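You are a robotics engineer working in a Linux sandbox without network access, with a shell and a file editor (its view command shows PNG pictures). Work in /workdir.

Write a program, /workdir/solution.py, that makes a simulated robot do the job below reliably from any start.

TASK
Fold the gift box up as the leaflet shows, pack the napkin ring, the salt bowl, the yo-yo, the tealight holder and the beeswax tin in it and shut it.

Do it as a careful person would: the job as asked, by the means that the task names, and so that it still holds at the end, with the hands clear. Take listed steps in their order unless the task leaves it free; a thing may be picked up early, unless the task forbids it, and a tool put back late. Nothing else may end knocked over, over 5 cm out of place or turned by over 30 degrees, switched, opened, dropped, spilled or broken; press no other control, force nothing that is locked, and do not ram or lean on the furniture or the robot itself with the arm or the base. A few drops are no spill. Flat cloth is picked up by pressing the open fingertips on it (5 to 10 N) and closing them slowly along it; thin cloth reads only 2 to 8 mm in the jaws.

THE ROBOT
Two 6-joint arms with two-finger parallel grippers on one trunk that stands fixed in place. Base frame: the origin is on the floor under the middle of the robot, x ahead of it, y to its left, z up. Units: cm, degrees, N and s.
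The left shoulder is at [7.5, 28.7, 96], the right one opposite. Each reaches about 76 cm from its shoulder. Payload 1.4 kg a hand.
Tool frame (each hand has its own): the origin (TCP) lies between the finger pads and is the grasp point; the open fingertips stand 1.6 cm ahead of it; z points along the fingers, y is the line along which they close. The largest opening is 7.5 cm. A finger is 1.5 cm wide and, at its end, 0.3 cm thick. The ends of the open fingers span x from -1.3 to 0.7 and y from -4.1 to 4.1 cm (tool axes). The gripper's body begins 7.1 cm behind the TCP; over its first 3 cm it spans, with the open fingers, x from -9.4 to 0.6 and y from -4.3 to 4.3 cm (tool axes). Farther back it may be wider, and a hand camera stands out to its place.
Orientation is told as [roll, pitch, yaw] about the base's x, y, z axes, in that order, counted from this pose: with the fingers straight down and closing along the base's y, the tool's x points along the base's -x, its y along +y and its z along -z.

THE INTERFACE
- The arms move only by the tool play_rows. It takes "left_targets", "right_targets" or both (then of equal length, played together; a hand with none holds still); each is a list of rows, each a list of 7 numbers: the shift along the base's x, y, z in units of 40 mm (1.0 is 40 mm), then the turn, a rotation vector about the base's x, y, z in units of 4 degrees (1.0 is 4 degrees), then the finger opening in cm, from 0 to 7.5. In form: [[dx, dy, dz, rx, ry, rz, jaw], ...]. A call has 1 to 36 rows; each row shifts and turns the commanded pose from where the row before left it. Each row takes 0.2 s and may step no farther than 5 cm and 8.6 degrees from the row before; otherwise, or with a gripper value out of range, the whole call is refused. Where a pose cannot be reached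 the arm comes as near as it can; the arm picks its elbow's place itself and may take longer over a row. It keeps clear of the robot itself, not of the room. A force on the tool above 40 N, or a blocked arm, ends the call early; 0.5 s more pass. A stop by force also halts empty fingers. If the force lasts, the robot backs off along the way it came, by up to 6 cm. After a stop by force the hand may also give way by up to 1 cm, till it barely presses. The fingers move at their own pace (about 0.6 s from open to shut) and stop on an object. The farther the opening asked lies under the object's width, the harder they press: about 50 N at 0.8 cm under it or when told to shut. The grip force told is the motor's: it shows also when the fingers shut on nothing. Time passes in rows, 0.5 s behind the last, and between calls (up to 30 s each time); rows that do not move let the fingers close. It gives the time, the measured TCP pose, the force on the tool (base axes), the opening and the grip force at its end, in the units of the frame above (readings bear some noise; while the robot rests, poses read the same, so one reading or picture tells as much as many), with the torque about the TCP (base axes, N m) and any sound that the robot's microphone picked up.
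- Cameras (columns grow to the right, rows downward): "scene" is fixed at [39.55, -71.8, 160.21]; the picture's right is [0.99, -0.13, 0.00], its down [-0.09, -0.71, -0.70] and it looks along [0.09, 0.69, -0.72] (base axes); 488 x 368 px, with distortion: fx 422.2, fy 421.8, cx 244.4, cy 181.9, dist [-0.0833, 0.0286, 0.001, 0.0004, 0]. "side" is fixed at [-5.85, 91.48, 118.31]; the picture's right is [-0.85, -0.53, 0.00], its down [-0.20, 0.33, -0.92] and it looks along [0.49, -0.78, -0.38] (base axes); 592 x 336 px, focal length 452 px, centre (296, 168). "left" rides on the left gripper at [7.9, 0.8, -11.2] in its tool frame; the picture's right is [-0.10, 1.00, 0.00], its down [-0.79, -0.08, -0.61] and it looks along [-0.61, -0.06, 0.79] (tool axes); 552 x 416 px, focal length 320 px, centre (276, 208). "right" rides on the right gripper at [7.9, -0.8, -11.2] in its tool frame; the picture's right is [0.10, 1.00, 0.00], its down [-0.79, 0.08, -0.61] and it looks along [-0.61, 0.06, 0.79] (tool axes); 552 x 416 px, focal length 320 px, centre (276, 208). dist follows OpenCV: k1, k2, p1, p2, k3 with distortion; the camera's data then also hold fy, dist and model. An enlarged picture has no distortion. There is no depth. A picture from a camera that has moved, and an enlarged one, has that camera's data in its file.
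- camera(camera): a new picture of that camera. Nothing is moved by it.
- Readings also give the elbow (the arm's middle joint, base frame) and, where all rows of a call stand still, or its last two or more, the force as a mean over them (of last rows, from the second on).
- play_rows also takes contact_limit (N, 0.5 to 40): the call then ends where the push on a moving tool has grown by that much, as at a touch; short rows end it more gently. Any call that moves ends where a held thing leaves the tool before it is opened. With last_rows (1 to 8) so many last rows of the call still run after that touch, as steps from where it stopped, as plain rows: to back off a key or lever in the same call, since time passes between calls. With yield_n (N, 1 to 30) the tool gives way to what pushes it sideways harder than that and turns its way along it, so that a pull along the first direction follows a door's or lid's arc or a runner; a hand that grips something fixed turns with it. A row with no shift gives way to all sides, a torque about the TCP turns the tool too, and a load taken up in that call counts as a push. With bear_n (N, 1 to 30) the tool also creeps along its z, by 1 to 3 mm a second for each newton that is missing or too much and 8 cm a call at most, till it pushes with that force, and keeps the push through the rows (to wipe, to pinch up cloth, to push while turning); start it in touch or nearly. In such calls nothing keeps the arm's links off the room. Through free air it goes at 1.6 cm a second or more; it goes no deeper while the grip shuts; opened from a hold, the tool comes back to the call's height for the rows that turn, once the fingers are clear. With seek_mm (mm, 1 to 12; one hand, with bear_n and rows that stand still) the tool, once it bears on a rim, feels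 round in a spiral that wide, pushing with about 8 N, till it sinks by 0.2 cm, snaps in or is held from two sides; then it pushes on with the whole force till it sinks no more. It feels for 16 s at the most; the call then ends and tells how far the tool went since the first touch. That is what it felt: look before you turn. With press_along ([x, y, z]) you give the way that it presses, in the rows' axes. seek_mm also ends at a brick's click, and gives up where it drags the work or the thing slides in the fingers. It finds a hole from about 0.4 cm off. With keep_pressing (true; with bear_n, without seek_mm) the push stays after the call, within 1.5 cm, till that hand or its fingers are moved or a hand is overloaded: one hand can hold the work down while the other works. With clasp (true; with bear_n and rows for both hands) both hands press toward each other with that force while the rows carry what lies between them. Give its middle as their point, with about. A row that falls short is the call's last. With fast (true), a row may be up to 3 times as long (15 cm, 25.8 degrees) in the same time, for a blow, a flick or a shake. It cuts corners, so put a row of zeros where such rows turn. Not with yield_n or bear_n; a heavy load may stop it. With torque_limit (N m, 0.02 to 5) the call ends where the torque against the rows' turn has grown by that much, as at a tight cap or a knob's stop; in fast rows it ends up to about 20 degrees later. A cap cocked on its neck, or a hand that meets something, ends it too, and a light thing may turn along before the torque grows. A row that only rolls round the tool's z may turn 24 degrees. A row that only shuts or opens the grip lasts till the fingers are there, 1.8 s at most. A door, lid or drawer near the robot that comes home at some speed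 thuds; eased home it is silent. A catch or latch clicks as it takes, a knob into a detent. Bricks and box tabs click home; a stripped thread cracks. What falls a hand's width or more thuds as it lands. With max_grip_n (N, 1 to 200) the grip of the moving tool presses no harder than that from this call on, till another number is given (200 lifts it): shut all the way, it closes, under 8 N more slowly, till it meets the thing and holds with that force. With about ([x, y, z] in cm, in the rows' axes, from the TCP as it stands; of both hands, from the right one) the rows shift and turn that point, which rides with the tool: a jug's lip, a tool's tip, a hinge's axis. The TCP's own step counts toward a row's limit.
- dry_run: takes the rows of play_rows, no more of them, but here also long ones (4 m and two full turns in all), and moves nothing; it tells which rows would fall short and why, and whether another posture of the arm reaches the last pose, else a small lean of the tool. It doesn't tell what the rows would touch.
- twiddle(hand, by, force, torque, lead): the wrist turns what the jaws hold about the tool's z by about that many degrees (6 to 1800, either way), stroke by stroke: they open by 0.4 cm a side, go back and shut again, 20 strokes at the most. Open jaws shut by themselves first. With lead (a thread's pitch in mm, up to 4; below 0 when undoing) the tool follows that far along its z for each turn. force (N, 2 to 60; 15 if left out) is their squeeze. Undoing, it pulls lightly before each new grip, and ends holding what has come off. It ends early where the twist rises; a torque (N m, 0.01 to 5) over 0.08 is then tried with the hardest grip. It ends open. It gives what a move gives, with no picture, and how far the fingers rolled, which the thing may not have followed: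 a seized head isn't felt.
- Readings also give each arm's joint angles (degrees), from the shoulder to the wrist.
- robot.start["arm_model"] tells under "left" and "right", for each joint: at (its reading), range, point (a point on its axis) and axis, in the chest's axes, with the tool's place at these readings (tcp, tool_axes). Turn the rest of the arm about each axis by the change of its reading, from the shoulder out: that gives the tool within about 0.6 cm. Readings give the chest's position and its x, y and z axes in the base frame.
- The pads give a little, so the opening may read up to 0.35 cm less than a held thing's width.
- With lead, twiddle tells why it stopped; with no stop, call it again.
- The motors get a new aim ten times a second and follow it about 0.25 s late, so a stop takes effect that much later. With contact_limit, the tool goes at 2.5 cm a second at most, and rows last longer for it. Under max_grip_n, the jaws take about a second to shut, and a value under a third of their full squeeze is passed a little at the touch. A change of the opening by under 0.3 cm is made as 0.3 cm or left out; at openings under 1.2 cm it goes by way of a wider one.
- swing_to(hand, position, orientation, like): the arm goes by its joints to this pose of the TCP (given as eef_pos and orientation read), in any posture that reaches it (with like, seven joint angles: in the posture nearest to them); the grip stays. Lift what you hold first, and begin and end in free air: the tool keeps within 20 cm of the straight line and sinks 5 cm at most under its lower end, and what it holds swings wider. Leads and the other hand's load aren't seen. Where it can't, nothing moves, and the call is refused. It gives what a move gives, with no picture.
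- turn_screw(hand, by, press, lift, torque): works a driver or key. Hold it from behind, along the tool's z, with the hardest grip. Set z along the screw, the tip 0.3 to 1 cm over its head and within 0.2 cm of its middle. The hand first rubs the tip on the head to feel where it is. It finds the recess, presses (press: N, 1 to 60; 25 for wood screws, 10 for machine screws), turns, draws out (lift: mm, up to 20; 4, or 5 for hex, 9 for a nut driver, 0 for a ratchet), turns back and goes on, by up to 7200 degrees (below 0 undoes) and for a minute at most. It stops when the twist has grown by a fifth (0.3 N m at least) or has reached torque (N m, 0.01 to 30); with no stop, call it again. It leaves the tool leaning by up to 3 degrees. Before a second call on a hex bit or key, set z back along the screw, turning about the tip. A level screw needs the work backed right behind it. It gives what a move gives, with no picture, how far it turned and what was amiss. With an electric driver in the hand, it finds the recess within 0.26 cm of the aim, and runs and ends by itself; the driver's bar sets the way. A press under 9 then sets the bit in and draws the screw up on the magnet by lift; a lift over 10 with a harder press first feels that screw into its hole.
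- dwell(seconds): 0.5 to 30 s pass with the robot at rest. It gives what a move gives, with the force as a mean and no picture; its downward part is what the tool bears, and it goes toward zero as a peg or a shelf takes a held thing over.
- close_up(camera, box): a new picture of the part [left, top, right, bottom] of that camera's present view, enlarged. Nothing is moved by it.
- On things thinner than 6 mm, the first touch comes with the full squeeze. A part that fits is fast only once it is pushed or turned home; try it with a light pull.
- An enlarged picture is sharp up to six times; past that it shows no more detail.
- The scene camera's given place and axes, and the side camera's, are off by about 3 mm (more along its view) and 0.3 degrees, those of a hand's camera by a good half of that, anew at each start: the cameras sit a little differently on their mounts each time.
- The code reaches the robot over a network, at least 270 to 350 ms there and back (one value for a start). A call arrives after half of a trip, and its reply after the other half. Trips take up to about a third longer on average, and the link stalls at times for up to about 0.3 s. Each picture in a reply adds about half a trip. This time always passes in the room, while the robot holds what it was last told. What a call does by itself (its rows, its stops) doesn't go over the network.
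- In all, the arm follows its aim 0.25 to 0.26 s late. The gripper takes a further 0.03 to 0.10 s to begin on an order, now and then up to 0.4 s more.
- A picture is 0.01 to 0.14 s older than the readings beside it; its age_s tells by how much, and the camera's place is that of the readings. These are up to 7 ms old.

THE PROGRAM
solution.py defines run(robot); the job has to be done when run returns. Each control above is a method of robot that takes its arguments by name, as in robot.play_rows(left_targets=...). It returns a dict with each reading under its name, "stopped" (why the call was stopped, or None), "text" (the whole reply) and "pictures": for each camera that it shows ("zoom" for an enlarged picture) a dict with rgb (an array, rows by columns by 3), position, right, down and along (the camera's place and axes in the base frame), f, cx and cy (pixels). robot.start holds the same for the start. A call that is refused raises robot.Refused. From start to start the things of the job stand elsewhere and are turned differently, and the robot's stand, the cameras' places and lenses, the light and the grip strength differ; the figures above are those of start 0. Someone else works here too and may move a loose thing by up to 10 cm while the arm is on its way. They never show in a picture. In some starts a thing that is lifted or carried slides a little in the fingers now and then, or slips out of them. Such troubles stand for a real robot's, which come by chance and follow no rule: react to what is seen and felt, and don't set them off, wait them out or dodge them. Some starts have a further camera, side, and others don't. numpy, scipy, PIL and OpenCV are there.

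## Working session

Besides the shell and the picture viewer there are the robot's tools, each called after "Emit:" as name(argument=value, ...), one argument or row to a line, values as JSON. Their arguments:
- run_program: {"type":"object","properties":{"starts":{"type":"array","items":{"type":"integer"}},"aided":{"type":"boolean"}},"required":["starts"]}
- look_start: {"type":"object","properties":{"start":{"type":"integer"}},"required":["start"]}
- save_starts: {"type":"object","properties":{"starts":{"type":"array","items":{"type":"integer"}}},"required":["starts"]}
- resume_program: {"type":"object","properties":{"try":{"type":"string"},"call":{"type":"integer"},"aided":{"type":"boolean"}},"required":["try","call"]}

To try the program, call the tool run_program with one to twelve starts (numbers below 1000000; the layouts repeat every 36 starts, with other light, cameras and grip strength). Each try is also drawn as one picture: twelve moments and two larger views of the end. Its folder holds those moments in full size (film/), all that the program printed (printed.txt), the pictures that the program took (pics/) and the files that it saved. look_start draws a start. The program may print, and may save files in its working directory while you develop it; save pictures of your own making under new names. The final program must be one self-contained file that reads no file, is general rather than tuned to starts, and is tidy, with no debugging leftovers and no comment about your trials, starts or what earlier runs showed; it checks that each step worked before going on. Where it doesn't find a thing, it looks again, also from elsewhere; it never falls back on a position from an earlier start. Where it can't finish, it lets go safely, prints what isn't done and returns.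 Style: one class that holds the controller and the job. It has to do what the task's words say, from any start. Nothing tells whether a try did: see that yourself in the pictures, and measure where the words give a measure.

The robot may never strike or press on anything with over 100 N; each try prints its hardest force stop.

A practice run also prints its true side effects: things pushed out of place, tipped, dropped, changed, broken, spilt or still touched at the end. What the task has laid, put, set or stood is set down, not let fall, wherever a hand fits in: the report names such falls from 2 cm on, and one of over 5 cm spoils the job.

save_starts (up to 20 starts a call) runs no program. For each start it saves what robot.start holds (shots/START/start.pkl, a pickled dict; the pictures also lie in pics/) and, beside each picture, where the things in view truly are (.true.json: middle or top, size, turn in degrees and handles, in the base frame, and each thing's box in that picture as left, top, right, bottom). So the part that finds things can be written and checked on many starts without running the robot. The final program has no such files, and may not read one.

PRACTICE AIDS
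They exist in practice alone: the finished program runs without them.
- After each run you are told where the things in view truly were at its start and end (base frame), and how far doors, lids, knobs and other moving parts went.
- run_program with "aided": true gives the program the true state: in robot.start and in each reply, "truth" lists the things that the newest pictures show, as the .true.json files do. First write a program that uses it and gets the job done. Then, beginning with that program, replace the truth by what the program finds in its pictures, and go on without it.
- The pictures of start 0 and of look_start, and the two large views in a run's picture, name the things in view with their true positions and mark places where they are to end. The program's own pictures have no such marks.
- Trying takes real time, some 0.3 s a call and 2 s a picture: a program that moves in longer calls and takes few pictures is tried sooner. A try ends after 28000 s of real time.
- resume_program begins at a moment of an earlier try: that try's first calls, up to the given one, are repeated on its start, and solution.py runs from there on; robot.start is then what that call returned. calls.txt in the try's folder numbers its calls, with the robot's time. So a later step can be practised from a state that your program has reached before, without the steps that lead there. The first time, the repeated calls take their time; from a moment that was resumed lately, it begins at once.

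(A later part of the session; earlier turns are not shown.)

Emit:
run_program(
  starts=[1009,1012,1015,1018,1021,1024,1027,1030,1033,1036,1039,1042],
)

```text
start 1009: the program ran to its end; ended at 1888 s after 599 calls; force stops 1, the hardest at 40 N; side effects: none; picture: runs/120_start1009/film.png
truly, at the start (base frame, cm): gift box middle [41.5, 17.9, 74.1], turned 3.0 degrees; napkin ring middle [30.8, -15.1, 75.2], turned -86.0 degrees; gift box inside top [41.5, 18.0, 74.3], turned 3.0 degrees; salt bowl middle [46.0, -10.5, 75.2], turned 121.0 degrees; yo-yo middle [60.6, -4.0, 75.2], turned -72.0 degrees; tealight holder middle [44.5, -21.2, 75.2], turned -61.0 degrees; beeswax tin middle [33.2, -22.7, 75.0], turned 74.0 degrees; gift box left front ear middle [30.7, 4.9, 74.1], turned to -0.0 degrees (shut 90.0, open 0.0); gift box left side middle [29.9, 17.2, 74.1], turned to 0.0 degrees (shut 90.0, open 0.0); gift box front wall middle [42.3, 5.7, 74.1], turned to -0.0 degrees (shut 90.0, open 0.0); gift box wall top middle [42.4, 3.0, 74.1], turned to -0.0 degrees (shut 90.0, open 0.0); gift box inner wall middle [42.6, 0.2, 74.1], turned to 0.0 degrees (shut 90.0, open 0.0); gift box left back ear middle [29.2, 29.2, 74.1], turned to 0.0 degrees (shut 90.0, open 0.0); gift box back wall middle [40.8, 30.0, 74.1], turned to -0.0 degrees (shut 90.0, open 0.0); gift box right front ear middle [53.9, 6.3, 74.1], turned to -0.0 degrees (shut 90.0, open 0.0); gift box right side middle [53.1, 18.6, 74.1], turned to 0.0 degrees (shut 90.0, open 0.0)
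truly, at the end (base frame, cm): gift box middle [40.7, -0.2, 74.1], turned 14.0 degrees; napkin ring middle [40.7, -0.2, 75.5], turned -72.0 degrees; gift box inside top [40.7, 0.0, 74.3], turned 14.0 degrees; salt bowl middle [37.4, -5.6, 75.5], turned 119.0 degrees; yo-yo middle [44.2, 5.0, 75.5], turned -58.0 degrees; tealight holder middle [35.1, 2.9, 75.5], turned 14.0 degrees; beeswax tin middle [46.1, -3.3, 75.3], turned 87.0 degrees; gift box left lid wing middle [32.4, -1.8, 77.2], turned to 97.8 degrees (shut 90.0, open 0.0); gift box left side middle [31.9, -2.3, 76.6], turned to 90.5 degrees (shut 90.0, open 0.0); gift box lid middle [40.6, 0.5, 79.1], turned to 92.1 degrees (shut 90.0, open 0.0); gift box left front ear middle [36.9, -10.7, 76.6], turned to 89.6 degrees (shut 90.0, open 0.0); gift box wall top middle [42.9, -9.3, 79.1], turned to 86.2 degrees (shut 90.0, open 0.0); gift box left back ear middle [32.3, 7.4, 76.6], turned to 89.5 degrees (shut 90.0, open 0.0); gift box lid flap middle [42.7, -8.5, 77.2], turned to 87.5 degrees (shut 90.0, open 0.0); gift box inner wall middle [42.8, -8.9, 76.7], turned to 93.0 degrees (shut 90.0, open 0.0); gift box front wall middle [43.0, -9.6, 76.6], turned to 89.4 degrees (shut 90.0, open 0.0)
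truly, parts that move: gift box left front ear turns from 90 (shut) to 0 (open) degrees: -0 at the start, -13.3 to 143.1 on the way, 89.6 at the end; gift box left side turns from 90 (shut) to 0 (open) degrees: 0 at the start, 0 to 140.9 on the way, 90.5 at the end; gift box front wall turns from 90 (shut) to 0 (open) degrees: -0 at the start, -0 to 90.6 on the way, 89.4 at the end; gift box wall top turns from 90 (shut) to 0 (open) degrees: -0 at the start, -0.1 to 98.1 on the way, 86.2 at the end; gift box inner wall turns from 90 (shut) to 0 (open) degrees: 0 at the start, 0 to 111.4 on the way, 93 at the end; gift box left back ear turns from 90 (shut) to 0 (open) degrees: 0 at the start, -13.3 to 150.3 on the way, 89.5 at the end; gift box back wall turns from 90 (shut) to 0 (open) degrees: -0 at the start, -0.4 to 91 on the way, 87.4 at the end; gift box right front ear turns from 90 (shut) to 0 (open) degrees: -0 at the start, -5.1 to 155.5 on the way, 89.6 at the end
The box is folded, packed and shut.

start 1012: the program ran to its end; ended at 2264 s after 717 calls; force stops 2, the hardest at 40 N; side effects: none; picture: runs/120_start1012/film.png
truly, at the start (base frame, cm): gift box middle [45.1, 27.0, 74.1], turned 13.0 degrees; napkin ring middle [50.0, -2.7, 75.2], turned 127.0 degrees; gift box inside top [45.0, 27.2, 74.3], turned 13.0 degrees; salt bowl middle [36.0, -9.5, 75.2], turned 111.0 degrees; yo-yo middle [40.6, -22.9, 75.2], turned -79.0 degrees; tealight holder middle [62.9, -13.1, 75.2], turned 92.0 degrees; beeswax tin middle [62.5, 0.8, 75.0], turned -33.0 degrees; gift box left side middle [33.7, 24.4, 74.1], turned to 0.0 degrees (shut 90.0, open 0.0); gift box left front ear middle [36.5, 12.5, 74.1], turned to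 -0.0 degrees (shut 90.0, open 0.0); gift box left back ear middle [31.1, 36.2, 74.1], turned to 0.0 degrees (shut 90.0, open 0.0); gift box front wall middle [47.8, 15.2, 74.1], turned to -0.0 degrees (shut 90.0, open 0.0); gift box back wall middle [42.4, 38.8, 74.1], turned to -0.0 degrees (shut 90.0, open 0.0); gift box wall top middle [48.4, 12.5, 74.1], turned to -0.0 degrees (shut 90.0, open 0.0); gift box inner wall middle [49.0, 9.8, 74.1], turned to 0.0 degrees (shut 90.0, open 0.0); gift box right side middle [56.4, 29.6, 74.1], turned to 0.0 degrees (shut 90.0, open 0.0); gift box right front ear middle [59.1, 17.7, 74.1], turned to -0.0 degrees (shut 90.0, open 0.0)
truly, at the end (base frame, cm): gift box middle [39.7, 0.2, 74.1], turned 14.0 degrees; napkin ring middle [39.6, 0.5, 75.5], turned 156.0 degrees; gift box inside top [39.7, 0.4, 74.3], turned 14.0 degrees; salt bowl middle [36.5, -4.7, 75.5], turned 126.0 degrees; yo-yo middle [43.2, 5.9, 75.5], turned -50.0 degrees; tealight holder middle [34.2, 3.5, 75.5], turned 104.0 degrees; beeswax tin middle [45.2, -2.5, 75.3], turned -18.0 degrees; gift box left lid wing middle [31.4, -1.5, 77.1], turned to 97.1 degrees (shut 90.0, open 0.0); gift box left side middle [30.9, -2.0, 76.6], turned to 91.2 degrees (shut 90.0, open 0.0); gift box lid middle [39.6, 0.9, 79.0], turned to 92.6 degrees (shut 90.0, open 0.0); gift box left front ear middle [36.0, -10.4, 76.5], turned to 89.6 degrees (shut 90.0, open 0.0); gift box wall top middle [42.0, -8.9, 79.1], turned to 86.4 degrees (shut 90.0, open 0.0); gift box left back ear middle [31.3, 7.7, 76.5], turned to 89.5 degrees (shut 90.0, open 0.0); gift box lid flap middle [41.8, -8.1, 77.0], turned to 87.1 degrees (shut 90.0, open 0.0); gift box inner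 wall middle [41.9, -8.5, 76.7], turned to 92.7 degrees (shut 90.0, open 0.0); gift box front wall middle [42.1, -9.2, 76.6], turned to 89.4 degrees (shut 90.0, open 0.0)
truly, parts that move: gift box left side turns from 90 (shut) to 0 (open) degrees: 0 at the start, 0 to 141.8 on the way, 91.2 at the end; gift box left front ear turns from 90 (shut) to 0 (open) degrees: -0 at the start, -15.7 to 151.8 on the way, 89.6 at the end; gift box left back ear turns from 90 (shut) to 0 (open) degrees: 0 at the start, -15.6 to 154.7 on the way, 89.5 at the end; gift box front wall turns from 90 (shut) to 0 (open) degrees: -0 at the start, -0 to 90.7 on the way, 89.4 at the end; gift box back wall turns from 90 (shut) to 0 (open) degrees: -0 at the start, -0.1 to 91.4 on the way, 87.5 at the end; gift box wall top turns from 90 (shut) to 0 (open) degrees: -0 at the start, -0 to 98.3 on the way, 86.4 at the end; gift box inner wall turns from 90 (shut) to 0 (open) degrees: 0 at the start, 0 to 110.8 on the way, 92.7 at the end; gift box right side turns from 90 (shut) to 0 (open) degrees: 0 at the start, 0 to 137.8 on the way, 89.6 at the end
The box is folded, packed and shut.

start 1015: the program ran to its end; ended at 2044 s after 643 calls; force stops 1, the hardest at 40 N; side effects: none; picture: runs/120_start1015/film.png
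truly, at the start (base frame, cm): gift box middle [42.8, 7.7, 74.1], turned 23.0 degrees; napkin ring middle [27.1, -15.5, 75.2], turned 51.0 degrees; gift box inside top [42.7, 7.9, 74.3], turned 23.0 degrees; salt bowl middle [35.4, -21.7, 75.2], turned -157.0 degrees; yo-yo middle [56.1, -23.1, 75.2], turned 11.0 degrees; tealight holder middle [25.9, -23.5, 75.2], turned -94.0 degrees; beeswax tin middle [42.2, -41.3, 75.0], turned 75.0 degrees; gift box left side middle [32.1, 3.1, 74.1], turned to 0.0 degrees (shut 90.0, open 0.0); gift box left back ear middle [27.3, 14.2, 74.1], turned to 0.0 degrees (shut 90.0, open 0.0); gift box left front ear middle [37.0, -8.1, 74.1], turned to -0.0 degrees (shut 90.0, open 0.0); gift box back wall middle [37.9, 18.8, 74.1], turned to -0.0 degrees (shut 90.0, open 0.0); gift box front wall middle [47.6, -3.4, 74.1], turned to -0.0 degrees (shut 90.0, open 0.0); gift box left lid wing middle [23.5, 25.6, 74.1], turned to 0.0 degrees (shut 90.0, open 0.0); gift box wall top middle [48.7, -6.0, 74.1], turned to -0.0 degrees (shut 90.0, open 0.0); gift box inner wall middle [49.8, -8.5, 74.1], turned to 0.0 degrees (shut 90.0, open 0.0); gift box lid middle [33.3, 29.5, 74.1], turned to 0.0 degrees (shut 90.0, open 0.0)
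truly, at the end (base frame, cm): gift box middle [40.2, 0.4, 74.1], turned 14.0 degrees; napkin ring middle [40.3, 0.6, 75.5], turned 70.0 degrees; gift box inside top [40.1, 0.6, 74.3], turned 14.0 degrees; salt bowl middle [37.0, -4.9, 75.5], turned -142.0 degrees; yo-yo middle [43.6, 5.9, 75.5], turned 40.0 degrees; tealight holder middle [34.6, 3.5, 75.5], turned -76.0 degrees; beeswax tin middle [45.5, -2.6, 75.3], turned 135.0 degrees; gift box left lid wing middle [31.9, -1.3, 77.1], turned to 96.8 degrees (shut 90.0, open 0.0); gift box left side middle [31.3, -1.8, 76.6], turned to 90.1 degrees (shut 90.0, open 0.0); gift box lid middle [40.0, 1.1, 79.0], turned to 92.7 degrees (shut 90.0, open 0.0); gift box left front ear middle [36.4, -10.2, 76.6], turned to 89.6 degrees (shut 90.0, open 0.0); gift box wall top middle [42.5, -8.7, 79.1], turned to 86.4 degrees (shut 90.0, open 0.0); gift box left back ear middle [31.7, 7.9, 76.6], turned to 89.4 degrees (shut 90.0, open 0.0); gift box lid flap middle [42.3, -7.9, 77.0], turned to 87.0 degrees (shut 90.0, open 0.0); gift box inner wall middle [42.4, -8.3, 76.7], turned to 92.7 degrees (shut 90.0, open 0.0); gift box front wall middle [42.5, -9.0, 76.6], turned to 89.4 degrees (shut 90.0, open 0.0)
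truly, parts that move: gift box left side turns from 90 (shut) to 0 (open) degrees: 0 at the start, 0 to 140.1 on the way, 90.1 at the end; gift box left back ear turns from 90 (shut) to 0 (open) degrees: 0 at the start, -11.6 to 153.1 on the way, 89.4 at the end; gift box left front ear turns from 90 (shut) to 0 (open) degrees: -0 at the start, -11.6 to 150.8 on the way, 89.6 at the end; gift box back wall turns from 90 (shut) to 0 (open) degrees: -0 at the start, -0.1 to 91.3 on the way, 87.4 at the end; gift box front wall turns from 90 (shut) to 0 (open) degrees: -0 at the start, -0 to 90.7 on the way, 89.4 at the end; gift box left lid wing turns from 90 (shut) to 0 (open) degrees: 0 at the start, 0 to 163.1 on the way, 96.8 at the end; gift box wall top turns from 90 (shut) to 0 (open) degrees: -0 at the start, -0 to 98 on the way, 86.4 at the end; gift box inner wall turns from 90 (shut) to 0 (open) degrees: 0 at the start, 0 to 110.6 on the way, 92.7 at the end
The box is folded, packed and shut.

start 1018: the program ran to its end; ended at 1896 s after 600 calls; force stops 3, the hardest at 40 N; side effects: none; picture: runs/120_start1018/film.png
truly, at the start (base frame, cm): gift box middle [49.7, 26.7, 74.1], turned 26.0 degrees; napkin ring middle [43.1, -9.9, 75.2], turned -11.0 degrees; gift box inside top [49.7, 26.8, 74.3], turned 26.0 degrees; salt bowl middle [40.6, -28.8, 75.2], turned -160.0 degrees; yo-yo middle [34.5, -13.5, 75.2], turned -157.0 degrees; tealight holder middle [49.1, -18.9, 75.2], turned 77.0 degrees; beeswax tin middle [67.3, -8.6, 75.0], turned -110.0 degrees; gift box left side middle [39.3, 21.6, 74.1], turned to 0.0 degrees (shut 90.0, open 0.0); gift box left front ear middle [44.6, 10.6, 74.1], turned to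 -0.0 degrees (shut 90.0, open 0.0); gift box left back ear middle [34.1, 32.5, 74.1], turned to 0.0 degrees (shut 90.0, open 0.0); gift box front wall middle [55.0, 15.8, 74.1], turned to -0.0 degrees (shut 90.0, open 0.0); gift box wall top middle [56.2, 13.2, 74.1], turned to -0.0 degrees (shut 90.0, open 0.0); gift box inner wall middle [57.4, 10.8, 74.1], turned to 0.0 degrees (shut 90.0, open 0.0); gift box back wall middle [44.5, 37.6, 74.1], turned to -0.0 degrees (shut 90.0, open 0.0); wax pot middle [37.0, -86.0, 76.0], turned -90.0 degrees; gift box left lid wing middle [29.7, 43.7, 74.1], turned to 0.0 degrees (shut 90.0, open 0.0)
truly, at the end (base frame, cm): gift box middle [40.4, 0.5, 74.1], turned 13.0 degrees; napkin ring middle [40.2, 0.8, 75.5], turned 1.0 degrees; gift box inside top [40.4, 0.7, 74.3], turned 13.0 degrees; salt bowl middle [37.2, -4.3, 75.5], turned -132.0 degrees; yo-yo middle [43.7, 6.1, 75.5], turned -145.0 degrees; tealight holder middle [34.9, 3.9, 75.5], turned 103.0 degrees; beeswax tin middle [45.8, -2.4, 75.3], turned -102.0 degrees; gift box left lid wing middle [32.1, -1.1, 77.2], turned to 96.2 degrees (shut 90.0, open 0.0); gift box left side middle [31.5, -1.6, 76.6], turned to 89.9 degrees (shut 90.0, open 0.0); gift box lid middle [40.3, 1.2, 79.1], turned to 92.0 degrees (shut 90.0, open 0.0); gift box wall top middle [42.6, -8.6, 79.1], turned to 86.6 degrees (shut 90.0, open 0.0); gift box left front ear middle [36.5, -10.0, 76.6], turned to 89.6 degrees (shut 90.0, open 0.0); gift box lid flap middle [42.4, -7.8, 77.2], turned to 87.6 degrees (shut 90.0, open 0.0); gift box left back ear middle [32.1, 8.1, 76.6], turned to 90.0 degrees (shut 90.0, open 0.0); gift box inner wall middle [42.5, -8.2, 76.7], turned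 to 92.5 degrees (shut 90.0, open 0.0); gift box front wall middle [42.6, -8.9, 76.6], turned to 89.4 degrees (shut 90.0, open 0.0)
truly, parts that move: gift box left side turns from 90 (shut) to 0 (open) degrees: 0 at the start, 0 to 140.1 on the way, 89.9 at the end; gift box left front ear turns from 90 (shut) to 0 (open) degrees: -0 at the start, -11.5 to 148.1 on the way, 89.6 at the end; gift box left back ear turns from 90 (shut) to 0 (open) degrees: 0 at the start, -11.4 to 153.7 on the way, 90 at the end; gift box front wall turns from 90 (shut) to 0 (open) degrees: -0 at the start, -0 to 90.6 on the way, 89.4 at the end; gift box wall top turns from 90 (shut) to 0 (open) degrees: -0 at the start, -0 to 98.3 on the way, 86.6 at the end; gift box inner wall turns from 90 (shut) to 0 (open) degrees: 0 at the start, 0 to 109.9 on the way, 92.5 at the end; gift box back wall turns from 90 (shut) to 0 (open) degrees: -0 at the start, -0.2 to 91.3 on the way, 87.5 at the end; gift box left lid wing turns from 90 (shut) to 0 (open) degrees: 0 at the start, -0.3 to 161.6 on the way, 96.2 at the end
The box is folded, packed and shut.

start 1021: the program ran to its end; ended at 1830 s after 583 calls; force stops 0; side effects: none; picture: runs/120_start1021/film.png
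truly, at the start (base frame, cm): gift box middle [37.7, 21.9, 74.1], turned 33.0 degrees; napkin ring middle [25.7, -2.8, 75.2], turned 114.0 degrees; gift box inside top [37.6, 22.0, 74.3], turned 33.0 degrees; salt bowl middle [31.7, -21.4, 75.2], turned 40.0 degrees; yo-yo middle [46.6, -19.6, 75.2], turned -69.0 degrees; tealight holder middle [37.3, -10.0, 75.2], turned -134.0 degrees; beeswax tin middle [46.0, -28.1, 75.0], turned 173.0 degrees; gift box left front ear middle [34.5, 5.3, 74.1], turned to -0.0 degrees (shut 90.0, open 0.0); gift box left side middle [27.9, 15.6, 74.1], turned to 0.0 degrees (shut 90.0, open 0.0); gift box front wall middle [44.2, 11.7, 74.1], turned to -0.0 degrees (shut 90.0, open 0.0); gift box wall top middle [45.7, 9.3, 74.1], turned to -0.0 degrees (shut 90.0, open 0.0); gift box inner wall middle [47.2, 7.0, 74.1], turned to 0.0 degrees (shut 90.0, open 0.0); gift box left back ear middle [21.4, 25.7, 74.1], turned to 0.0 degrees (shut 90.0, open 0.0); gift box back wall middle [31.1, 32.1, 74.1], turned to -0.0 degrees (shut 90.0, open 0.0); gift box right front ear middle [54.0, 17.9, 74.1], turned to -0.0 degrees (shut 90.0, open 0.0); gift box right side middle [47.4, 28.2, 74.1], turned to 0.0 degrees (shut 90.0, open 0.0)
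truly, at the end (base frame, cm): gift box middle [40.5, 0.3, 74.1], turned 14.0 degrees; napkin ring middle [40.6, 0.5, 75.5], turned 159.0 degrees; gift box inside top [40.5, 0.5, 74.3], turned 14.0 degrees; salt bowl middle [37.2, -5.0, 75.5], turned 55.0 degrees; yo-yo middle [43.9, 5.8, 75.5], turned -39.0 degrees; tealight holder middle [34.9, 3.5, 75.5], turned -75.0 degrees; beeswax tin middle [46.0, -2.5, 75.3], turned -158.0 degrees; gift box left lid wing middle [32.3, -1.4, 77.1], turned to 97.8 degrees (shut 90.0, open 0.0); gift box left side middle [31.7, -1.9, 76.6], turned to 90.8 degrees (shut 90.0, open 0.0); gift box lid middle [40.4, 1.0, 79.0], turned to 92.6 degrees (shut 90.0, open 0.0); gift box left front ear middle [36.8, -10.3, 76.6], turned to 89.6 degrees (shut 90.0, open 0.0); gift box wall top middle [42.8, -8.8, 79.1], turned to 86.3 degrees (shut 90.0, open 0.0); gift box left back ear middle [32.1, 7.8, 76.6], turned to 89.5 degrees (shut 90.0, open 0.0); gift box lid flap middle [42.6, -8.0, 77.0], turned to 87.0 degrees (shut 90.0, open 0.0); gift box inner wall middle [42.7, -8.4, 76.7], turned to 92.9 degrees (shut 90.0, open 0.0); gift box front wall middle [42.9, -9.1, 76.6], turned to 89.4 degrees (shut 90.0, open 0.0)
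truly, parts that move: gift box left front ear turns from 90 (shut) to 0 (open) degrees: -0 at the start, -12.4 to 151.2 on the way, 89.6 at the end; gift box left side turns from 90 (shut) to 0 (open) degrees: 0 at the start, 0 to 140.5 on the way, 90.8 at the end; gift box front wall turns from 90 (shut) to 0 (open) degrees: -0 at the start, -0 to 90.7 on the way, 89.4 at the end; gift box wall top turns from 90 (shut) to 0 (open) degrees: -0 at the start, -0 to 98 on the way, 86.3 at the end; gift box inner wall turns from 90 (shut) to 0 (open) degrees: 0 at the start, 0 to 110.9 on the way, 92.9 at the end; gift box left back ear turns from 90 (shut) to 0 (open) degrees: 0 at the start, -12.4 to 154 on the way, 89.5 at the end; gift box back wall turns from 90 (shut) to 0 (open) degrees: -0 at the start, -0.3 to 91.2 on the way, 87.5 at the end; gift box right front ear turns from 90 (shut) to 0 (open) degrees: -0 at the start, -4.6 to 152.3 on the way, 89.6 at the end
The box is folded, packed and shut.

start 1024: the program ran to its end; ended at 1941 s after 606 calls; force stops 1, the hardest at 40 N; side effects: none; picture: runs/120_start1024/film.png
truly, at the start (base frame, cm): gift box middle [39.5, 20.4, 74.1], turned -23.0 degrees; napkin ring middle [26.0, -7.0, 75.2], turned 107.0 degrees; gift box inside top [39.6, 20.6, 74.3], turned -23.0 degrees; salt bowl middle [46.2, -30.4, 75.2], turned 90.0 degrees; yo-yo middle [55.8, -1.9, 75.2], turned -6.0 degrees; tealight holder middle [28.8, -18.6, 75.2], turned -51.0 degrees; beeswax tin middle [34.9, -8.6, 75.0], turned -110.0 degrees; gift box front wall middle [34.8, 9.2, 74.1], turned to -0.0 degrees (shut 90.0, open 0.0); gift box left front ear middle [24.1, 13.6, 74.1], turned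 to -0.0 degrees (shut 90.0, open 0.0); gift box wall top middle [33.8, 6.6, 74.1], turned to -0.0 degrees (shut 90.0, open 0.0); gift box inner wall middle [32.7, 4.1, 74.1], turned to 0.0 degrees (shut 90.0, open 0.0); gift box left side middle [28.8, 24.9, 74.1], turned to 0.0 degrees (shut 90.0, open 0.0); gift box right front ear middle [45.5, 4.7, 74.1], turned to -0.0 degrees (shut 90.0, open 0.0); gift box right side middle [50.2, 16.0, 74.1], turned to 0.0 degrees (shut 90.0, open 0.0); gift box back wall middle [44.1, 31.6, 74.1], turned to -0.0 degrees (shut 90.0, open 0.0); gift box left back ear middle [33.4, 36.0, 74.1], turned to 0.0 degrees (shut 90.0, open 0.0)
truly, at the end (base frame, cm): gift box middle [40.7, 0.8, 74.1], turned 12.0 degrees; napkin ring middle [40.7, 1.0, 75.5], turned 106.0 degrees; gift box inside top [40.6, 1.0, 74.3], turned 12.0 degrees; salt bowl middle [37.3, -4.0, 75.5], turned 128.0 degrees; yo-yo middle [44.0, 6.2, 75.5], turned 10.0 degrees; tealight holder middle [35.0, 4.1, 75.5], turned 105.0 degrees; beeswax tin middle [46.0, -2.1, 75.3], turned -143.0 degrees; gift box left lid wing middle [32.3, -0.6, 77.1], turned to 97.4 degrees (shut 90.0, open 0.0); gift box left side middle [31.8, -1.1, 76.6], turned to 91.3 degrees (shut 90.0, open 0.0); gift box lid middle [40.5, 1.5, 79.1], turned to 92.5 degrees (shut 90.0, open 0.0); gift box left front ear middle [36.6, -9.6, 76.5], turned to 89.6 degrees (shut 90.0, open 0.0); gift box wall top middle [42.7, -8.3, 79.1], turned to 86.7 degrees (shut 90.0, open 0.0); gift box left back ear middle [32.5, 8.6, 76.5], turned to 89.8 degrees (shut 90.0, open 0.0); gift box lid flap middle [42.5, -7.5, 77.0], turned to 87.2 degrees (shut 90.0, open 0.0); gift box inner wall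 middle [42.6, -8.0, 76.7], turned to 92.5 degrees (shut 90.0, open 0.0); gift box front wall middle [42.7, -8.7, 76.6], turned to 89.4 degrees (shut 90.0, open 0.0)
truly, parts that move: gift box front wall turns from 90 (shut) to 0 (open) degrees: -0 at the start, -0 to 90.8 on the way, 89.4 at the end; gift box left front ear turns from 90 (shut) to 0 (open) degrees: -0 at the start, -13.7 to 153.5 on the way, 89.6 at the end; gift box wall top turns from 90 (shut) to 0 (open) degrees: -0 at the start, -0 to 98.5 on the way, 86.7 at the end; gift box inner wall turns from 90 (shut) to 0 (open) degrees: 0 at the start, 0 to 110.7 on the way, 92.5 at the end; gift box left side turns from 90 (shut) to 0 (open) degrees: 0 at the start, 0 to 141.1 on the way, 91.3 at the end; gift box right front ear turns from 90 (shut) to 0 (open) degrees: -0 at the start, -3.7 to 153.3 on the way, 89.6 at the end; gift box right side turns from 90 (shut) to 0 (open) degrees: 0 at the start, 0 to 136 on the way, 89.6 at the end; gift box back wall turns from 90 (shut) to 0 (open) degrees: -0 at the start, -0.2 to 89.8 on the way, 87.5 at the end
The box is folded, packed and shut.

start 1027: the program ran to its end; ended at 2030 s after 635 calls; force stops 2, the hardest at 40 N; side effects: none; picture: runs/120_start1027/film.png
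truly, at the start (base frame, cm): gift box middle [48.4, 23.6, 74.1], turned 17.0 degrees; napkin ring middle [46.9, -31.4, 75.2], turned -113.0 degrees; gift box inside top [48.3, 23.8, 74.3], turned 17.0 degrees; salt bowl middle [40.4, -15.1, 75.2], turned 125.0 degrees; yo-yo middle [65.1, -9.0, 75.2], turned -150.0 degrees; tealight holder middle [38.6, -4.7, 75.2], turned -144.0 degrees; beeswax tin middle [60.9, -17.6, 75.0], turned -103.0 degrees; gift box left side middle [37.3, 20.2, 74.1], turned to 0.0 degrees (shut 90.0, open 0.0); gift box left front ear middle [41.0, 8.5, 74.1], turned to -0.0 degrees (shut 90.0, open 0.0); gift box left back ear middle [33.7, 31.7, 74.1], turned to 0.0 degrees (shut 90.0, open 0.0); gift box front wall middle [52.0, 12.1, 74.1], turned to -0.0 degrees (shut 90.0, open 0.0); gift box wall top middle [52.8, 9.4, 74.1], turned to -0.0 degrees (shut 90.0, open 0.0); gift box inner wall middle [53.7, 6.8, 74.1], turned to 0.0 degrees (shut 90.0, open 0.0); gift box back wall middle [44.8, 35.2, 74.1], turned to -0.0 degrees (shut 90.0, open 0.0); gift box left lid wing middle [31.1, 43.4, 74.1], turned to 0.0 degrees (shut 90.0, open 0.0); gift box right side middle [59.5, 27.1, 74.1], turned to 0.0 degrees (shut 90.0, open 0.0)
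truly, at the end (base frame, cm): gift box middle [41.1, -0.2, 74.1], turned 14.0 degrees; napkin ring middle [41.1, -0.2, 75.5], turned -69.0 degrees; gift box inside top [41.0, 0.0, 74.3], turned 14.0 degrees; salt bowl middle [37.8, -5.5, 75.5], turned 102.0 degrees; yo-yo middle [44.4, 5.1, 75.5], turned -106.0 degrees; tealight holder middle [35.3, 2.6, 75.5], turned -166.0 degrees; beeswax tin middle [46.4, -3.4, 75.3], turned -103.0 degrees; gift box left lid wing middle [32.7, -2.0, 77.1], turned to 93.3 degrees (shut 90.0, open 0.0); gift box left side middle [32.2, -2.5, 76.6], turned to 90.1 degrees (shut 90.0, open 0.0); gift box lid middle [40.9, 0.5, 79.0], turned to 92.8 degrees (shut 90.0, open 0.0); gift box left front ear middle [37.4, -10.8, 76.6], turned to 89.6 degrees (shut 90.0, open 0.0); gift box wall top middle [43.4, -9.3, 79.1], turned to 86.1 degrees (shut 90.0, open 0.0); gift box left back ear middle [32.6, 7.3, 76.6], turned to 89.4 degrees (shut 90.0, open 0.0); gift box lid flap middle [43.2, -8.5, 76.9], turned to 86.9 degrees (shut 90.0, open 0.0); gift box inner wall middle [43.3, -8.9, 76.7], turned to 93.0 degrees (shut 90.0, open 0.0); gift box front wall middle [43.5, -9.6, 76.6], turned to 89.4 degrees (shut 90.0, open 0.0)
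truly, parts that move: gift box left side turns from 90 (shut) to 0 (open) degrees: 0 at the start, 0 to 140.9 on the way, 90.1 at the end; gift box left front ear turns from 90 (shut) to 0 (open) degrees: -0 at the start, -13.3 to 154.3 on the way, 89.6 at the end; gift box left back ear turns from 90 (shut) to 0 (open) degrees: 0 at the start, -13.3 to 152.3 on the way, 89.4 at the end; gift box front wall turns from 90 (shut) to 0 (open) degrees: -0 at the start, -0 to 90.8 on the way, 89.4 at the end; gift box wall top turns from 90 (shut) to 0 (open) degrees: -0 at the start, -0 to 97.5 on the way, 86.1 at the end; gift box inner wall turns from 90 (shut) to 0 (open) degrees: 0 at the start, 0 to 110.1 on the way, 93 at the end; gift box back wall turns from 90 (shut) to 0 (open) degrees: -0 at the start, -0.1 to 91.2 on the way, 87.6 at the end; gift box left lid wing turns from 90 (shut) to 0 (open) degrees: 0 at the start, 0 to 156.9 on the way, 93.3 at the end
Trouble in folding the front wall: stopped in row 3 (left hand): the force on the tool passed its limit at 40 N (the readings are from after the stop)
The box is folded, packed and shut.

start 1030: the program ran to its end; ended at 2278 s after 694 calls; force stops 0; side effects: none; picture: runs/120_start1030/film.png
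truly, at the start (base frame, cm): gift box middle [48.9, 23.8, 74.1], turned 12.0 degrees; napkin ring middle [35.6, -8.0, 75.2], turned 68.0 degrees; gift box inside top [48.9, 24.0, 74.3], turned 12.0 degrees; salt bowl middle [56.0, -14.2, 75.2], turned 138.0 degrees; yo-yo middle [46.5, -29.1, 75.2], turned -96.0 degrees; tealight holder middle [45.7, -14.8, 75.2], turned -165.0 degrees; beeswax tin middle [34.0, -23.0, 75.0], turned -26.0 degrees; gift box left front ear middle [40.2, 9.3, 74.1], turned to -0.0 degrees (shut 90.0, open 0.0); gift box left side middle [37.6, 21.3, 74.1], turned to 0.0 degrees (shut 90.0, open 0.0); gift box front wall middle [51.5, 11.9, 74.1], turned to -0.0 degrees (shut 90.0, open 0.0); gift box wall top middle [52.1, 9.2, 74.1], turned to -0.0 degrees (shut 90.0, open 0.0); gift box left back ear middle [35.0, 33.1, 74.1], turned to 0.0 degrees (shut 90.0, open 0.0); gift box inner wall middle [52.7, 6.5, 74.1], turned to 0.0 degrees (shut 90.0, open 0.0); gift box back wall middle [46.3, 35.6, 74.1], turned to -0.0 degrees (shut 90.0, open 0.0); gift box right front ear middle [62.9, 14.3, 74.1], turned to -0.0 degrees (shut 90.0, open 0.0); gift box left lid wing middle [33.4, 45.0, 74.1], turned to 0.0 degrees (shut 90.0, open 0.0)
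truly, at the end (base frame, cm): gift box middle [41.0, 0.3, 74.1], turned 14.0 degrees; napkin ring middle [41.4, 0.5, 75.5], turned 51.0 degrees; gift box inside top [41.0, 0.5, 74.3], turned 14.0 degrees; salt bowl middle [38.0, -4.6, 75.5], turned 167.0 degrees; yo-yo middle [44.7, 6.1, 75.5], turned -52.0 degrees; tealight holder middle [35.8, 3.6, 75.5], turned -165.0 degrees; beeswax tin middle [46.5, -2.6, 75.3], turned 3.0 degrees; gift box left lid wing middle [32.7, -1.4, 77.2], turned to 97.8 degrees (shut 90.0, open 0.0); gift box left side middle [32.2, -1.9, 76.6], turned to 90.4 degrees (shut 90.0, open 0.0); gift box lid middle [40.9, 1.0, 79.1], turned to 92.0 degrees (shut 90.0, open 0.0); gift box left front ear middle [37.2, -10.2, 76.6], turned to 89.6 degrees (shut 90.0, open 0.0); gift box wall top middle [43.3, -8.8, 79.1], turned to 86.6 degrees (shut 90.0, open 0.0); gift box left back ear middle [32.6, 7.8, 76.6], turned to 90.0 degrees (shut 90.0, open 0.0); gift box lid flap middle [43.1, -8.0, 77.2], turned to 87.6 degrees (shut 90.0, open 0.0); gift box inner wall middle [43.2, -8.4, 76.7], turned to 92.5 degrees (shut 90.0, open 0.0); gift box front wall middle [43.3, -9.1, 76.6], turned to 89.4 degrees (shut 90.0, open 0.0)
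truly, parts that move: gift box left front ear turns from 90 (shut) to 0 (open) degrees: -0 at the start, -18.9 to 148 on the way, 89.6 at the end; gift box left side turns from 90 (shut) to 0 (open) degrees: 0 at the start, 0 to 142.9 on the way, 90.4 at the end; gift box front wall turns from 90 (shut) to 0 (open) degrees: -0 at the start, -0 to 90.6 on the way, 89.4 at the end; gift box wall top turns from 90 (shut) to 0 (open) degrees: -0 at the start, -0.1 to 98.3 on the way, 86.6 at the end; gift box left back ear turns from 90 (shut) to 0 (open) degrees: 0 at the start, -18.8 to 154.3 on the way, 90 at the end; gift box inner wall turns from 90 (shut) to 0 (open) degrees: 0 at the start, -0.1 to 110.9 on the way, 92.5 at the end; gift box back wall turns from 90 (shut) to 0 (open) degrees: -0 at the start, -0.1 to 91.1 on the way, 87.5 at the end; gift box right front ear turns from 90 (shut) to 0 (open) degrees: -0 at the start, -3.7 to 158.4 on the way, 89.6 at the end
The box is folded, packed and shut.

start 1033: the program ran to its end; ended at 1900 s after 605 calls; force stops 1, the hardest at 40 N; side effects: none; picture: runs/120_start1033/film.png
truly, at the start (base frame, cm): gift box middle [41.5, 15.5, 74.1], turned 11.0 degrees; napkin ring middle [23.4, 3.2, 75.2], turned -122.0 degrees; gift box inside top [41.5, 15.7, 74.3], turned 11.0 degrees; salt bowl middle [36.6, -14.4, 75.2], turned 134.0 degrees; yo-yo middle [48.8, -14.7, 75.2], turned 121.0 degrees; tealight holder middle [27.0, -12.0, 75.2], turned 69.0 degrees; beeswax tin middle [48.8, -26.3, 75.0], turned 164.0 degrees; gift box left side middle [30.1, 13.2, 74.1], turned to 0.0 degrees (shut 90.0, open 0.0); gift box left front ear middle [32.6, 1.2, 74.1], turned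 to -0.0 degrees (shut 90.0, open 0.0); gift box front wall middle [43.9, 3.6, 74.1], turned to -0.0 degrees (shut 90.0, open 0.0); gift box left back ear middle [27.8, 25.0, 74.1], turned to 0.0 degrees (shut 90.0, open 0.0); gift box wall top middle [44.5, 0.9, 74.1], turned to -0.0 degrees (shut 90.0, open 0.0); gift box inner wall middle [45.0, -1.8, 74.1], turned to 0.0 degrees (shut 90.0, open 0.0); gift box back wall middle [39.1, 27.4, 74.1], turned to -0.0 degrees (shut 90.0, open 0.0); gift box right side middle [52.9, 17.8, 74.1], turned to 0.0 degrees (shut 90.0, open 0.0); gift box right front ear middle [55.3, 5.8, 74.1], turned to -0.0 degrees (shut 90.0, open 0.0)
truly, at the end (base frame, cm): gift box middle [39.9, 0.3, 74.1], turned 13.0 degrees; napkin ring middle [40.1, 0.3, 75.5], turned 112.0 degrees; gift box inside top [39.9, 0.4, 74.3], turned 13.0 degrees; salt bowl middle [36.8, -4.8, 75.5], turned 150.0 degrees; yo-yo middle [43.3, 5.9, 75.5], turned 148.0 degrees; tealight holder middle [34.5, 3.6, 75.5], turned 109.0 degrees; beeswax tin middle [45.2, -2.8, 75.3], turned -167.0 degrees; gift box left lid wing middle [31.6, -1.3, 77.1], turned to 95.8 degrees (shut 90.0, open 0.0); gift box left side middle [31.0, -1.8, 76.6], turned to 90.5 degrees (shut 90.0, open 0.0); gift box lid middle [39.8, 0.9, 79.0], turned to 92.8 degrees (shut 90.0, open 0.0); gift box left front ear middle [36.0, -10.2, 76.6], turned to 89.6 degrees (shut 90.0, open 0.0); gift box wall top middle [42.0, -8.9, 79.1], turned to 86.5 degrees (shut 90.0, open 0.0); gift box left back ear middle [31.6, 7.9, 76.6], turned to 90.1 degrees (shut 90.0, open 0.0); gift box lid flap middle [41.9, -8.0, 76.9], turned to 86.9 degrees (shut 90.0, open 0.0); gift box inner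 wall middle [42.0, -8.5, 76.7], turned to 92.7 degrees (shut 90.0, open 0.0); gift box front wall middle [42.1, -9.2, 76.6], turned to 89.4 degrees (shut 90.0, open 0.0)
truly, parts that move: gift box left side turns from 90 (shut) to 0 (open) degrees: 0 at the start, 0 to 140.4 on the way, 90.5 at the end; gift box left front ear turns from 90 (shut) to 0 (open) degrees: -0 at the start, -12.1 to 149.2 on the way, 89.6 at the end; gift box front wall turns from 90 (shut) to 0 (open) degrees: -0 at the start, -0 to 90.7 on the way, 89.4 at the end; gift box left back ear turns from 90 (shut) to 0 (open) degrees: 0 at the start, -12.1 to 158.4 on the way, 90.1 at the end; gift box wall top turns from 90 (shut) to 0 (open) degrees: -0 at the start, -0 to 98.2 on the way, 86.5 at the end; gift box inner wall turns from 90 (shut) to 0 (open) degrees: 0 at the start, 0 to 110.4 on the way, 92.7 at the end; gift box back wall turns from 90 (shut) to 0 (open) degrees: -0 at the start, -0.1 to 90 on the way, 87.5 at the end; gift box right side turns from 90 (shut) to 0 (open) degrees: 0 at the start, 0 to 136.9 on the way, 89.6 at the end
The box is folded, packed and shut.

start 1036: the program ran to its end; ended at 1934 s after 596 calls; force stops 1, the hardest at 40 N; side effects: none; picture: runs/120_start1036/film.png
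truly, at the start (base frame, cm): gift box middle [51.5, 11.9, 74.1], turned -27.0 degrees; napkin ring middle [44.3, -38.2, 75.2], turned 22.0 degrees; gift box inside top [51.6, 12.1, 74.3], turned -27.0 degrees; salt bowl middle [42.4, -14.3, 75.2], turned 103.0 degrees; yo-yo middle [51.4, -26.3, 75.2], turned -98.0 degrees; tealight holder middle [50.4, -16.5, 75.2], turned -171.0 degrees; beeswax tin middle [37.1, -22.4, 75.0], turned 80.0 degrees; gift box left front ear middle [35.6, 6.2, 74.1], turned to -0.0 degrees (shut 90.0, open 0.0); gift box left side middle [41.2, 17.2, 74.1], turned to 0.0 degrees (shut 90.0, open 0.0); gift box wall top middle [44.8, -1.4, 74.1], turned to -0.0 degrees (shut 90.0, open 0.0); gift box inner wall middle [43.5, -3.8, 74.1], turned to 0.0 degrees (shut 90.0, open 0.0); gift box front wall middle [46.0, 1.1, 74.1], turned to -0.0 degrees (shut 90.0, open 0.0); gift box left back ear middle [46.7, 27.9, 74.1], turned to 0.0 degrees (shut 90.0, open 0.0); gift box right front ear middle [56.3, -4.3, 74.1], turned to -0.0 degrees (shut 90.0, open 0.0); gift box back wall middle [57.0, 22.7, 74.1], turned to -0.0 degrees (shut 90.0, open 0.0); gift box right side middle [61.9, 6.7, 74.1], turned to 0.0 degrees (shut 90.0, open 0.0)
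truly, at the end (base frame, cm): gift box middle [41.4, -0.8, 74.1], turned 14.0 degrees; napkin ring middle [41.6, -0.9, 75.5], turned 69.0 degrees; gift box inside top [41.4, -0.7, 74.3], turned 14.0 degrees; salt bowl middle [38.3, -6.4, 75.5], turned 115.0 degrees; yo-yo middle [44.7, 4.7, 75.5], turned -67.0 degrees; tealight holder middle [35.8, 2.1, 75.5], turned -165.0 degrees; beeswax tin middle [47.1, -4.1, 75.3], turned 95.0 degrees; gift box left lid wing middle [33.1, -2.5, 77.2], turned to 96.5 degrees (shut 90.0, open 0.0); gift box left side middle [32.6, -3.0, 76.6], turned to 90.5 degrees (shut 90.0, open 0.0); gift box lid middle [41.2, -0.2, 79.1], turned to 92.0 degrees (shut 90.0, open 0.0); gift box left front ear middle [37.7, -11.4, 76.6], turned to 89.6 degrees (shut 90.0, open 0.0); gift box wall top middle [43.7, -9.9, 79.1], turned to 86.2 degrees (shut 90.0, open 0.0); gift box left back ear middle [33.0, 6.7, 76.6], turned to 89.5 degrees (shut 90.0, open 0.0); gift box lid flap middle [43.5, -9.1, 77.2], turned to 87.6 degrees (shut 90.0, open 0.0); gift box inner wall middle [43.6, -9.5, 76.7], turned to 93.0 degrees (shut 90.0, open 0.0); gift box front wall middle [43.8, -10.2, 76.6], turned to 89.4 degrees (shut 90.0, open 0.0)
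truly, parts that move: gift box left front ear turns from 90 (shut) to 0 (open) degrees: -0 at the start, -10.4 to 151.8 on the way, 89.6 at the end; gift box left side turns from 90 (shut) to 0 (open) degrees: 0 at the start, 0 to 139.5 on the way, 90.5 at the end; gift box wall top turns from 90 (shut) to 0 (open) degrees: -0 at the start, -0 to 97.9 on the way, 86.2 at the end; gift box inner wall turns from 90 (shut) to 0 (open) degrees: 0 at the start, 0 to 110.4 on the way, 93 at the end; gift box front wall turns from 90 (shut) to 0 (open) degrees: -0 at the start, -0 to 90.6 on the way, 89.4 at the end; gift box left back ear turns from 90 (shut) to 0 (open) degrees: 0 at the start, -10.4 to 149.9 on the way, 89.5 at the end; gift box right front ear turns from 90 (shut) to 0 (open) degrees: -0 at the start, -11.6 to 151.1 on the way, 89.6 at the end; gift box back wall turns from 90 (shut) to 0 (open) degrees: -0 at the start, -0.2 to 91.1 on the way, 87.5 at the end
The box is folded, packed and shut.

start 1039: the program ran to its end; ended at 2108 s after 668 calls; force stops 1, the hardest at 40 N; side effects: none; picture: runs/120_start1039/film.png
truly, at the start (base frame, cm): gift box middle [46.3, 19.5, 74.1], turned -14.0 degrees; napkin ring middle [36.4, -7.6, 75.2], turned 38.0 degrees; gift box inside top [46.4, 19.6, 74.3], turned -14.0 degrees; salt bowl middle [44.8, -8.5, 75.2], turned 117.0 degrees; yo-yo middle [30.1, 4.2, 75.2], turned 156.0 degrees; tealight holder middle [42.7, -22.4, 75.2], turned -15.0 degrees; beeswax tin middle [54.1, -13.0, 75.0], turned 45.0 degrees; gift box left side middle [35.0, 22.3, 74.1], turned to 0.0 degrees (shut 90.0, open 0.0); gift box left front ear middle [32.1, 10.4, 74.1], turned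 to -0.0 degrees (shut 90.0, open 0.0); gift box front wall middle [43.4, 7.7, 74.1], turned to -0.0 degrees (shut 90.0, open 0.0); gift box left back ear middle [38.0, 34.0, 74.1], turned to 0.0 degrees (shut 90.0, open 0.0); gift box wall top middle [42.7, 5.0, 74.1], turned to -0.0 degrees (shut 90.0, open 0.0); gift box inner wall middle [42.0, 2.3, 74.1], turned to 0.0 degrees (shut 90.0, open 0.0); gift box back wall middle [49.3, 31.2, 74.1], turned to -0.0 degrees (shut 90.0, open 0.0); gift box right side middle [57.6, 16.6, 74.1], turned to 0.0 degrees (shut 90.0, open 0.0); gift box right front ear middle [54.6, 4.8, 74.1], turned to -0.0 degrees (shut 90.0, open 0.0)
truly, at the end (base frame, cm): gift box middle [40.3, 0.1, 74.1], turned 14.0 degrees; napkin ring middle [40.5, 0.1, 75.5], turned 23.0 degrees; gift box inside top [40.3, 0.2, 74.3], turned 14.0 degrees; salt bowl middle [37.4, -5.4, 75.5], turned 138.0 degrees; yo-yo middle [43.8, 5.5, 75.5], turned 141.0 degrees; tealight holder middle [34.8, 2.9, 75.5], turned 14.0 degrees; beeswax tin middle [45.8, -2.8, 75.3], turned 60.0 degrees; gift box left lid wing middle [32.1, -1.6, 77.1], turned to 98.0 degrees (shut 90.0, open 0.0); gift box left side middle [31.5, -2.2, 76.6], turned to 91.3 degrees (shut 90.0, open 0.0); gift box lid middle [40.1, 0.8, 79.0], turned to 92.7 degrees (shut 90.0, open 0.0); gift box left front ear middle [36.6, -10.5, 76.5], turned to 89.6 degrees (shut 90.0, open 0.0); gift box wall top middle [42.6, -9.0, 79.1], turned to 85.9 degrees (shut 90.0, open 0.0); gift box left back ear middle [31.9, 7.6, 76.5], turned to 89.5 degrees (shut 90.0, open 0.0); gift box lid flap middle [42.4, -8.2, 77.0], turned to 87.0 degrees (shut 90.0, open 0.0); gift box inner wall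 middle [42.5, -8.6, 76.7], turned to 93.2 degrees (shut 90.0, open 0.0); gift box front wall middle [42.7, -9.3, 76.6], turned to 89.4 degrees (shut 90.0, open 0.0)
truly, parts that move: gift box left side turns from 90 (shut) to 0 (open) degrees: 0 at the start, 0 to 142.5 on the way, 91.3 at the end; gift box left front ear turns from 90 (shut) to 0 (open) degrees: -0 at the start, -17.8 to 151.3 on the way, 89.6 at the end; gift box front wall turns from 90 (shut) to 0 (open) degrees: -0 at the start, -0 to 90.7 on the way, 89.4 at the end; gift box left back ear turns from 90 (shut) to 0 (open) degrees: 0 at the start, -17.8 to 152 on the way, 89.5 at the end; gift box wall top turns from 90 (shut) to 0 (open) degrees: -0 at the start, -0 to 98.3 on the way, 85.9 at the end; gift box inner wall turns from 90 (shut) to 0 (open) degrees: 0 at the start, 0 to 110.2 on the way, 93.2 at the end; gift box back wall turns from 90 (shut) to 0 (open) degrees: -0 at the start, -0.2 to 91.4 on the way, 87.5 at the end; gift box right side turns from 90 (shut) to 0 (open) degrees: 0 at the start, 0 to 137.7 on the way, 89.6 at the end
The box is folded, packed and shut.

start 1042: the program ran to its end; ended at 1919 s after 608 calls; force stops 1, the hardest at 40 N; side effects: none; picture: runs/120_start1042/film.png
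truly, at the start (base frame, cm): gift box middle [30.5, 22.1, 74.1], turned 14.0 degrees; napkin ring middle [19.9, 2.6, 75.2], turned 120.0 degrees; gift box inside top [30.5, 22.2, 74.3], turned 14.0 degrees; salt bowl middle [23.5, -9.3, 75.2], turned 3.0 degrees; yo-yo middle [32.8, -10.8, 75.2], turned 165.0 degrees; tealight holder middle [46.5, -9.6, 75.2], turned -17.0 degrees; beeswax tin middle [43.3, -22.1, 75.0], turned -99.0 degrees; gift box front wall middle [33.4, 10.3, 74.1], turned to -0.0 degrees (shut 90.0, open 0.0); gift box wall top middle [34.1, 7.6, 74.1], turned to -0.0 degrees (shut 90.0, open 0.0); gift box right front ear middle [44.7, 13.0, 74.1], turned to -0.0 degrees (shut 90.0, open 0.0); gift box right side middle [41.8, 24.9, 74.1], turned to 0.0 degrees (shut 90.0, open 0.0); gift box inner wall middle [34.8, 4.9, 74.1], turned to 0.0 degrees (shut 90.0, open 0.0); gift box left front ear middle [22.2, 7.4, 74.1], turned to -0.0 degrees (shut 90.0, open 0.0); gift box left side middle [19.2, 19.2, 74.1], turned to 0.0 degrees (shut 90.0, open 0.0); gift box back wall middle [27.6, 33.8, 74.1], turned to -0.0 degrees (shut 90.0, open 0.0); gift box right back ear middle [38.9, 36.6, 74.1], turned to 0.0 degrees (shut 90.0, open 0.0)
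truly, at the end (base frame, cm): gift box middle [40.8, -0.3, 74.1], turned 15.0 degrees; napkin ring middle [40.4, -0.1, 75.5], turned 15.0 degrees; gift box inside top [40.8, -0.1, 74.3], turned 15.0 degrees; salt bowl middle [37.7, -5.4, 75.5], turned -27.0 degrees; yo-yo middle [44.0, 5.3, 75.5], turned 166.0 degrees; tealight holder middle [34.9, 2.8, 75.5], turned 15.0 degrees; beeswax tin middle [46.0, -2.9, 75.3], turned -84.0 degrees; gift box left lid wing middle [32.5, -2.0, 77.2], turned to 97.4 degrees (shut 90.0, open 0.0); gift box left side middle [32.0, -2.6, 76.6], turned to 90.5 degrees (shut 90.0, open 0.0); gift box lid middle [40.6, 0.4, 79.1], turned to 92.2 degrees (shut 90.0, open 0.0); gift box left front ear middle [37.2, -10.9, 76.6], turned to 89.6 degrees (shut 90.0, open 0.0); gift box wall top middle [43.2, -9.3, 79.1], turned to 86.7 degrees (shut 90.0, open 0.0); gift box left back ear middle [32.3, 7.2, 76.6], turned to 89.5 degrees (shut 90.0, open 0.0); gift box lid flap middle [43.0, -8.5, 77.2], turned to 87.4 degrees (shut 90.0, open 0.0); gift box inner wall middle [43.1, -9.0, 76.7], turned to 92.4 degrees (shut 90.0, open 0.0); gift box front wall middle [43.3, -9.7, 76.6], turned to 89.4 degrees (shut 90.0, open 0.0)
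truly, parts that move: gift box front wall turns from 90 (shut) to 0 (open) degrees: -0 at the start, -0 to 90.8 on the way, 89.4 at the end; gift box wall top turns from 90 (shut) to 0 (open) degrees: -0 at the start, -0 to 98.4 on the way, 86.7 at the end; gift box right front ear turns from 90 (shut) to 0 (open) degrees: -0 at the start, -6 to 154.9 on the way, 89.6 at the end; gift box right side turns from 90 (shut) to 0 (open) degrees: 0 at the start, 0 to 137.4 on the way, 89.6 at the end; gift box inner wall turns from 90 (shut) to 0 (open) degrees: 0 at the start, 0 to 110.2 on the way, 92.4 at the end; gift box left front ear turns from 90 (shut) to 0 (open) degrees: -0 at the start, -11.6 to 151.6 on the way, 89.6 at the end; gift box left side turns from 90 (shut) to 0 (open) degrees: 0 at the start, 0 to 140.1 on the way, 90.5 at the end; gift box back wall turns from 90 (shut) to 0 (open) degrees: -0 at the start, -0.3 to 90.8 on the way, 87.4 at the end
The box is folded, packed and shut.
```

```bash
cd /workdir && cat runs/120_start*/printed.txt && ls runs/120_start1009 && grep -il "thud" runs/120_start*/calls.txt; head -5 runs/120_start1009/calls.txt
```

```text
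The box is folded, packed and shut.
The box is folded, packed and shut.
The box is folded, packed and shut.
The box is folded, packed and shut.
The box is folded, packed and shut.
The box is folded, packed and shut.
Trouble in folding the front wall: stopped in row 3 (left hand): the force on the tool passed its limit at 40 N (the readings are from after the stop)
The box is folded, packed and shut.
The box is folded, packed and shut.
The box is folded, packed and shut.
The box is folded, packed and shut.
The box is folded, packed and shut.
The box is folded, packed and shut.
calls.txt
film
film.png
pics
printed.txt
solution.py
1 1.9 s dwell
2 2.3 s camera
3 4.5 s dwell
4 4.9 s camera
5 7.2 s dwell
```

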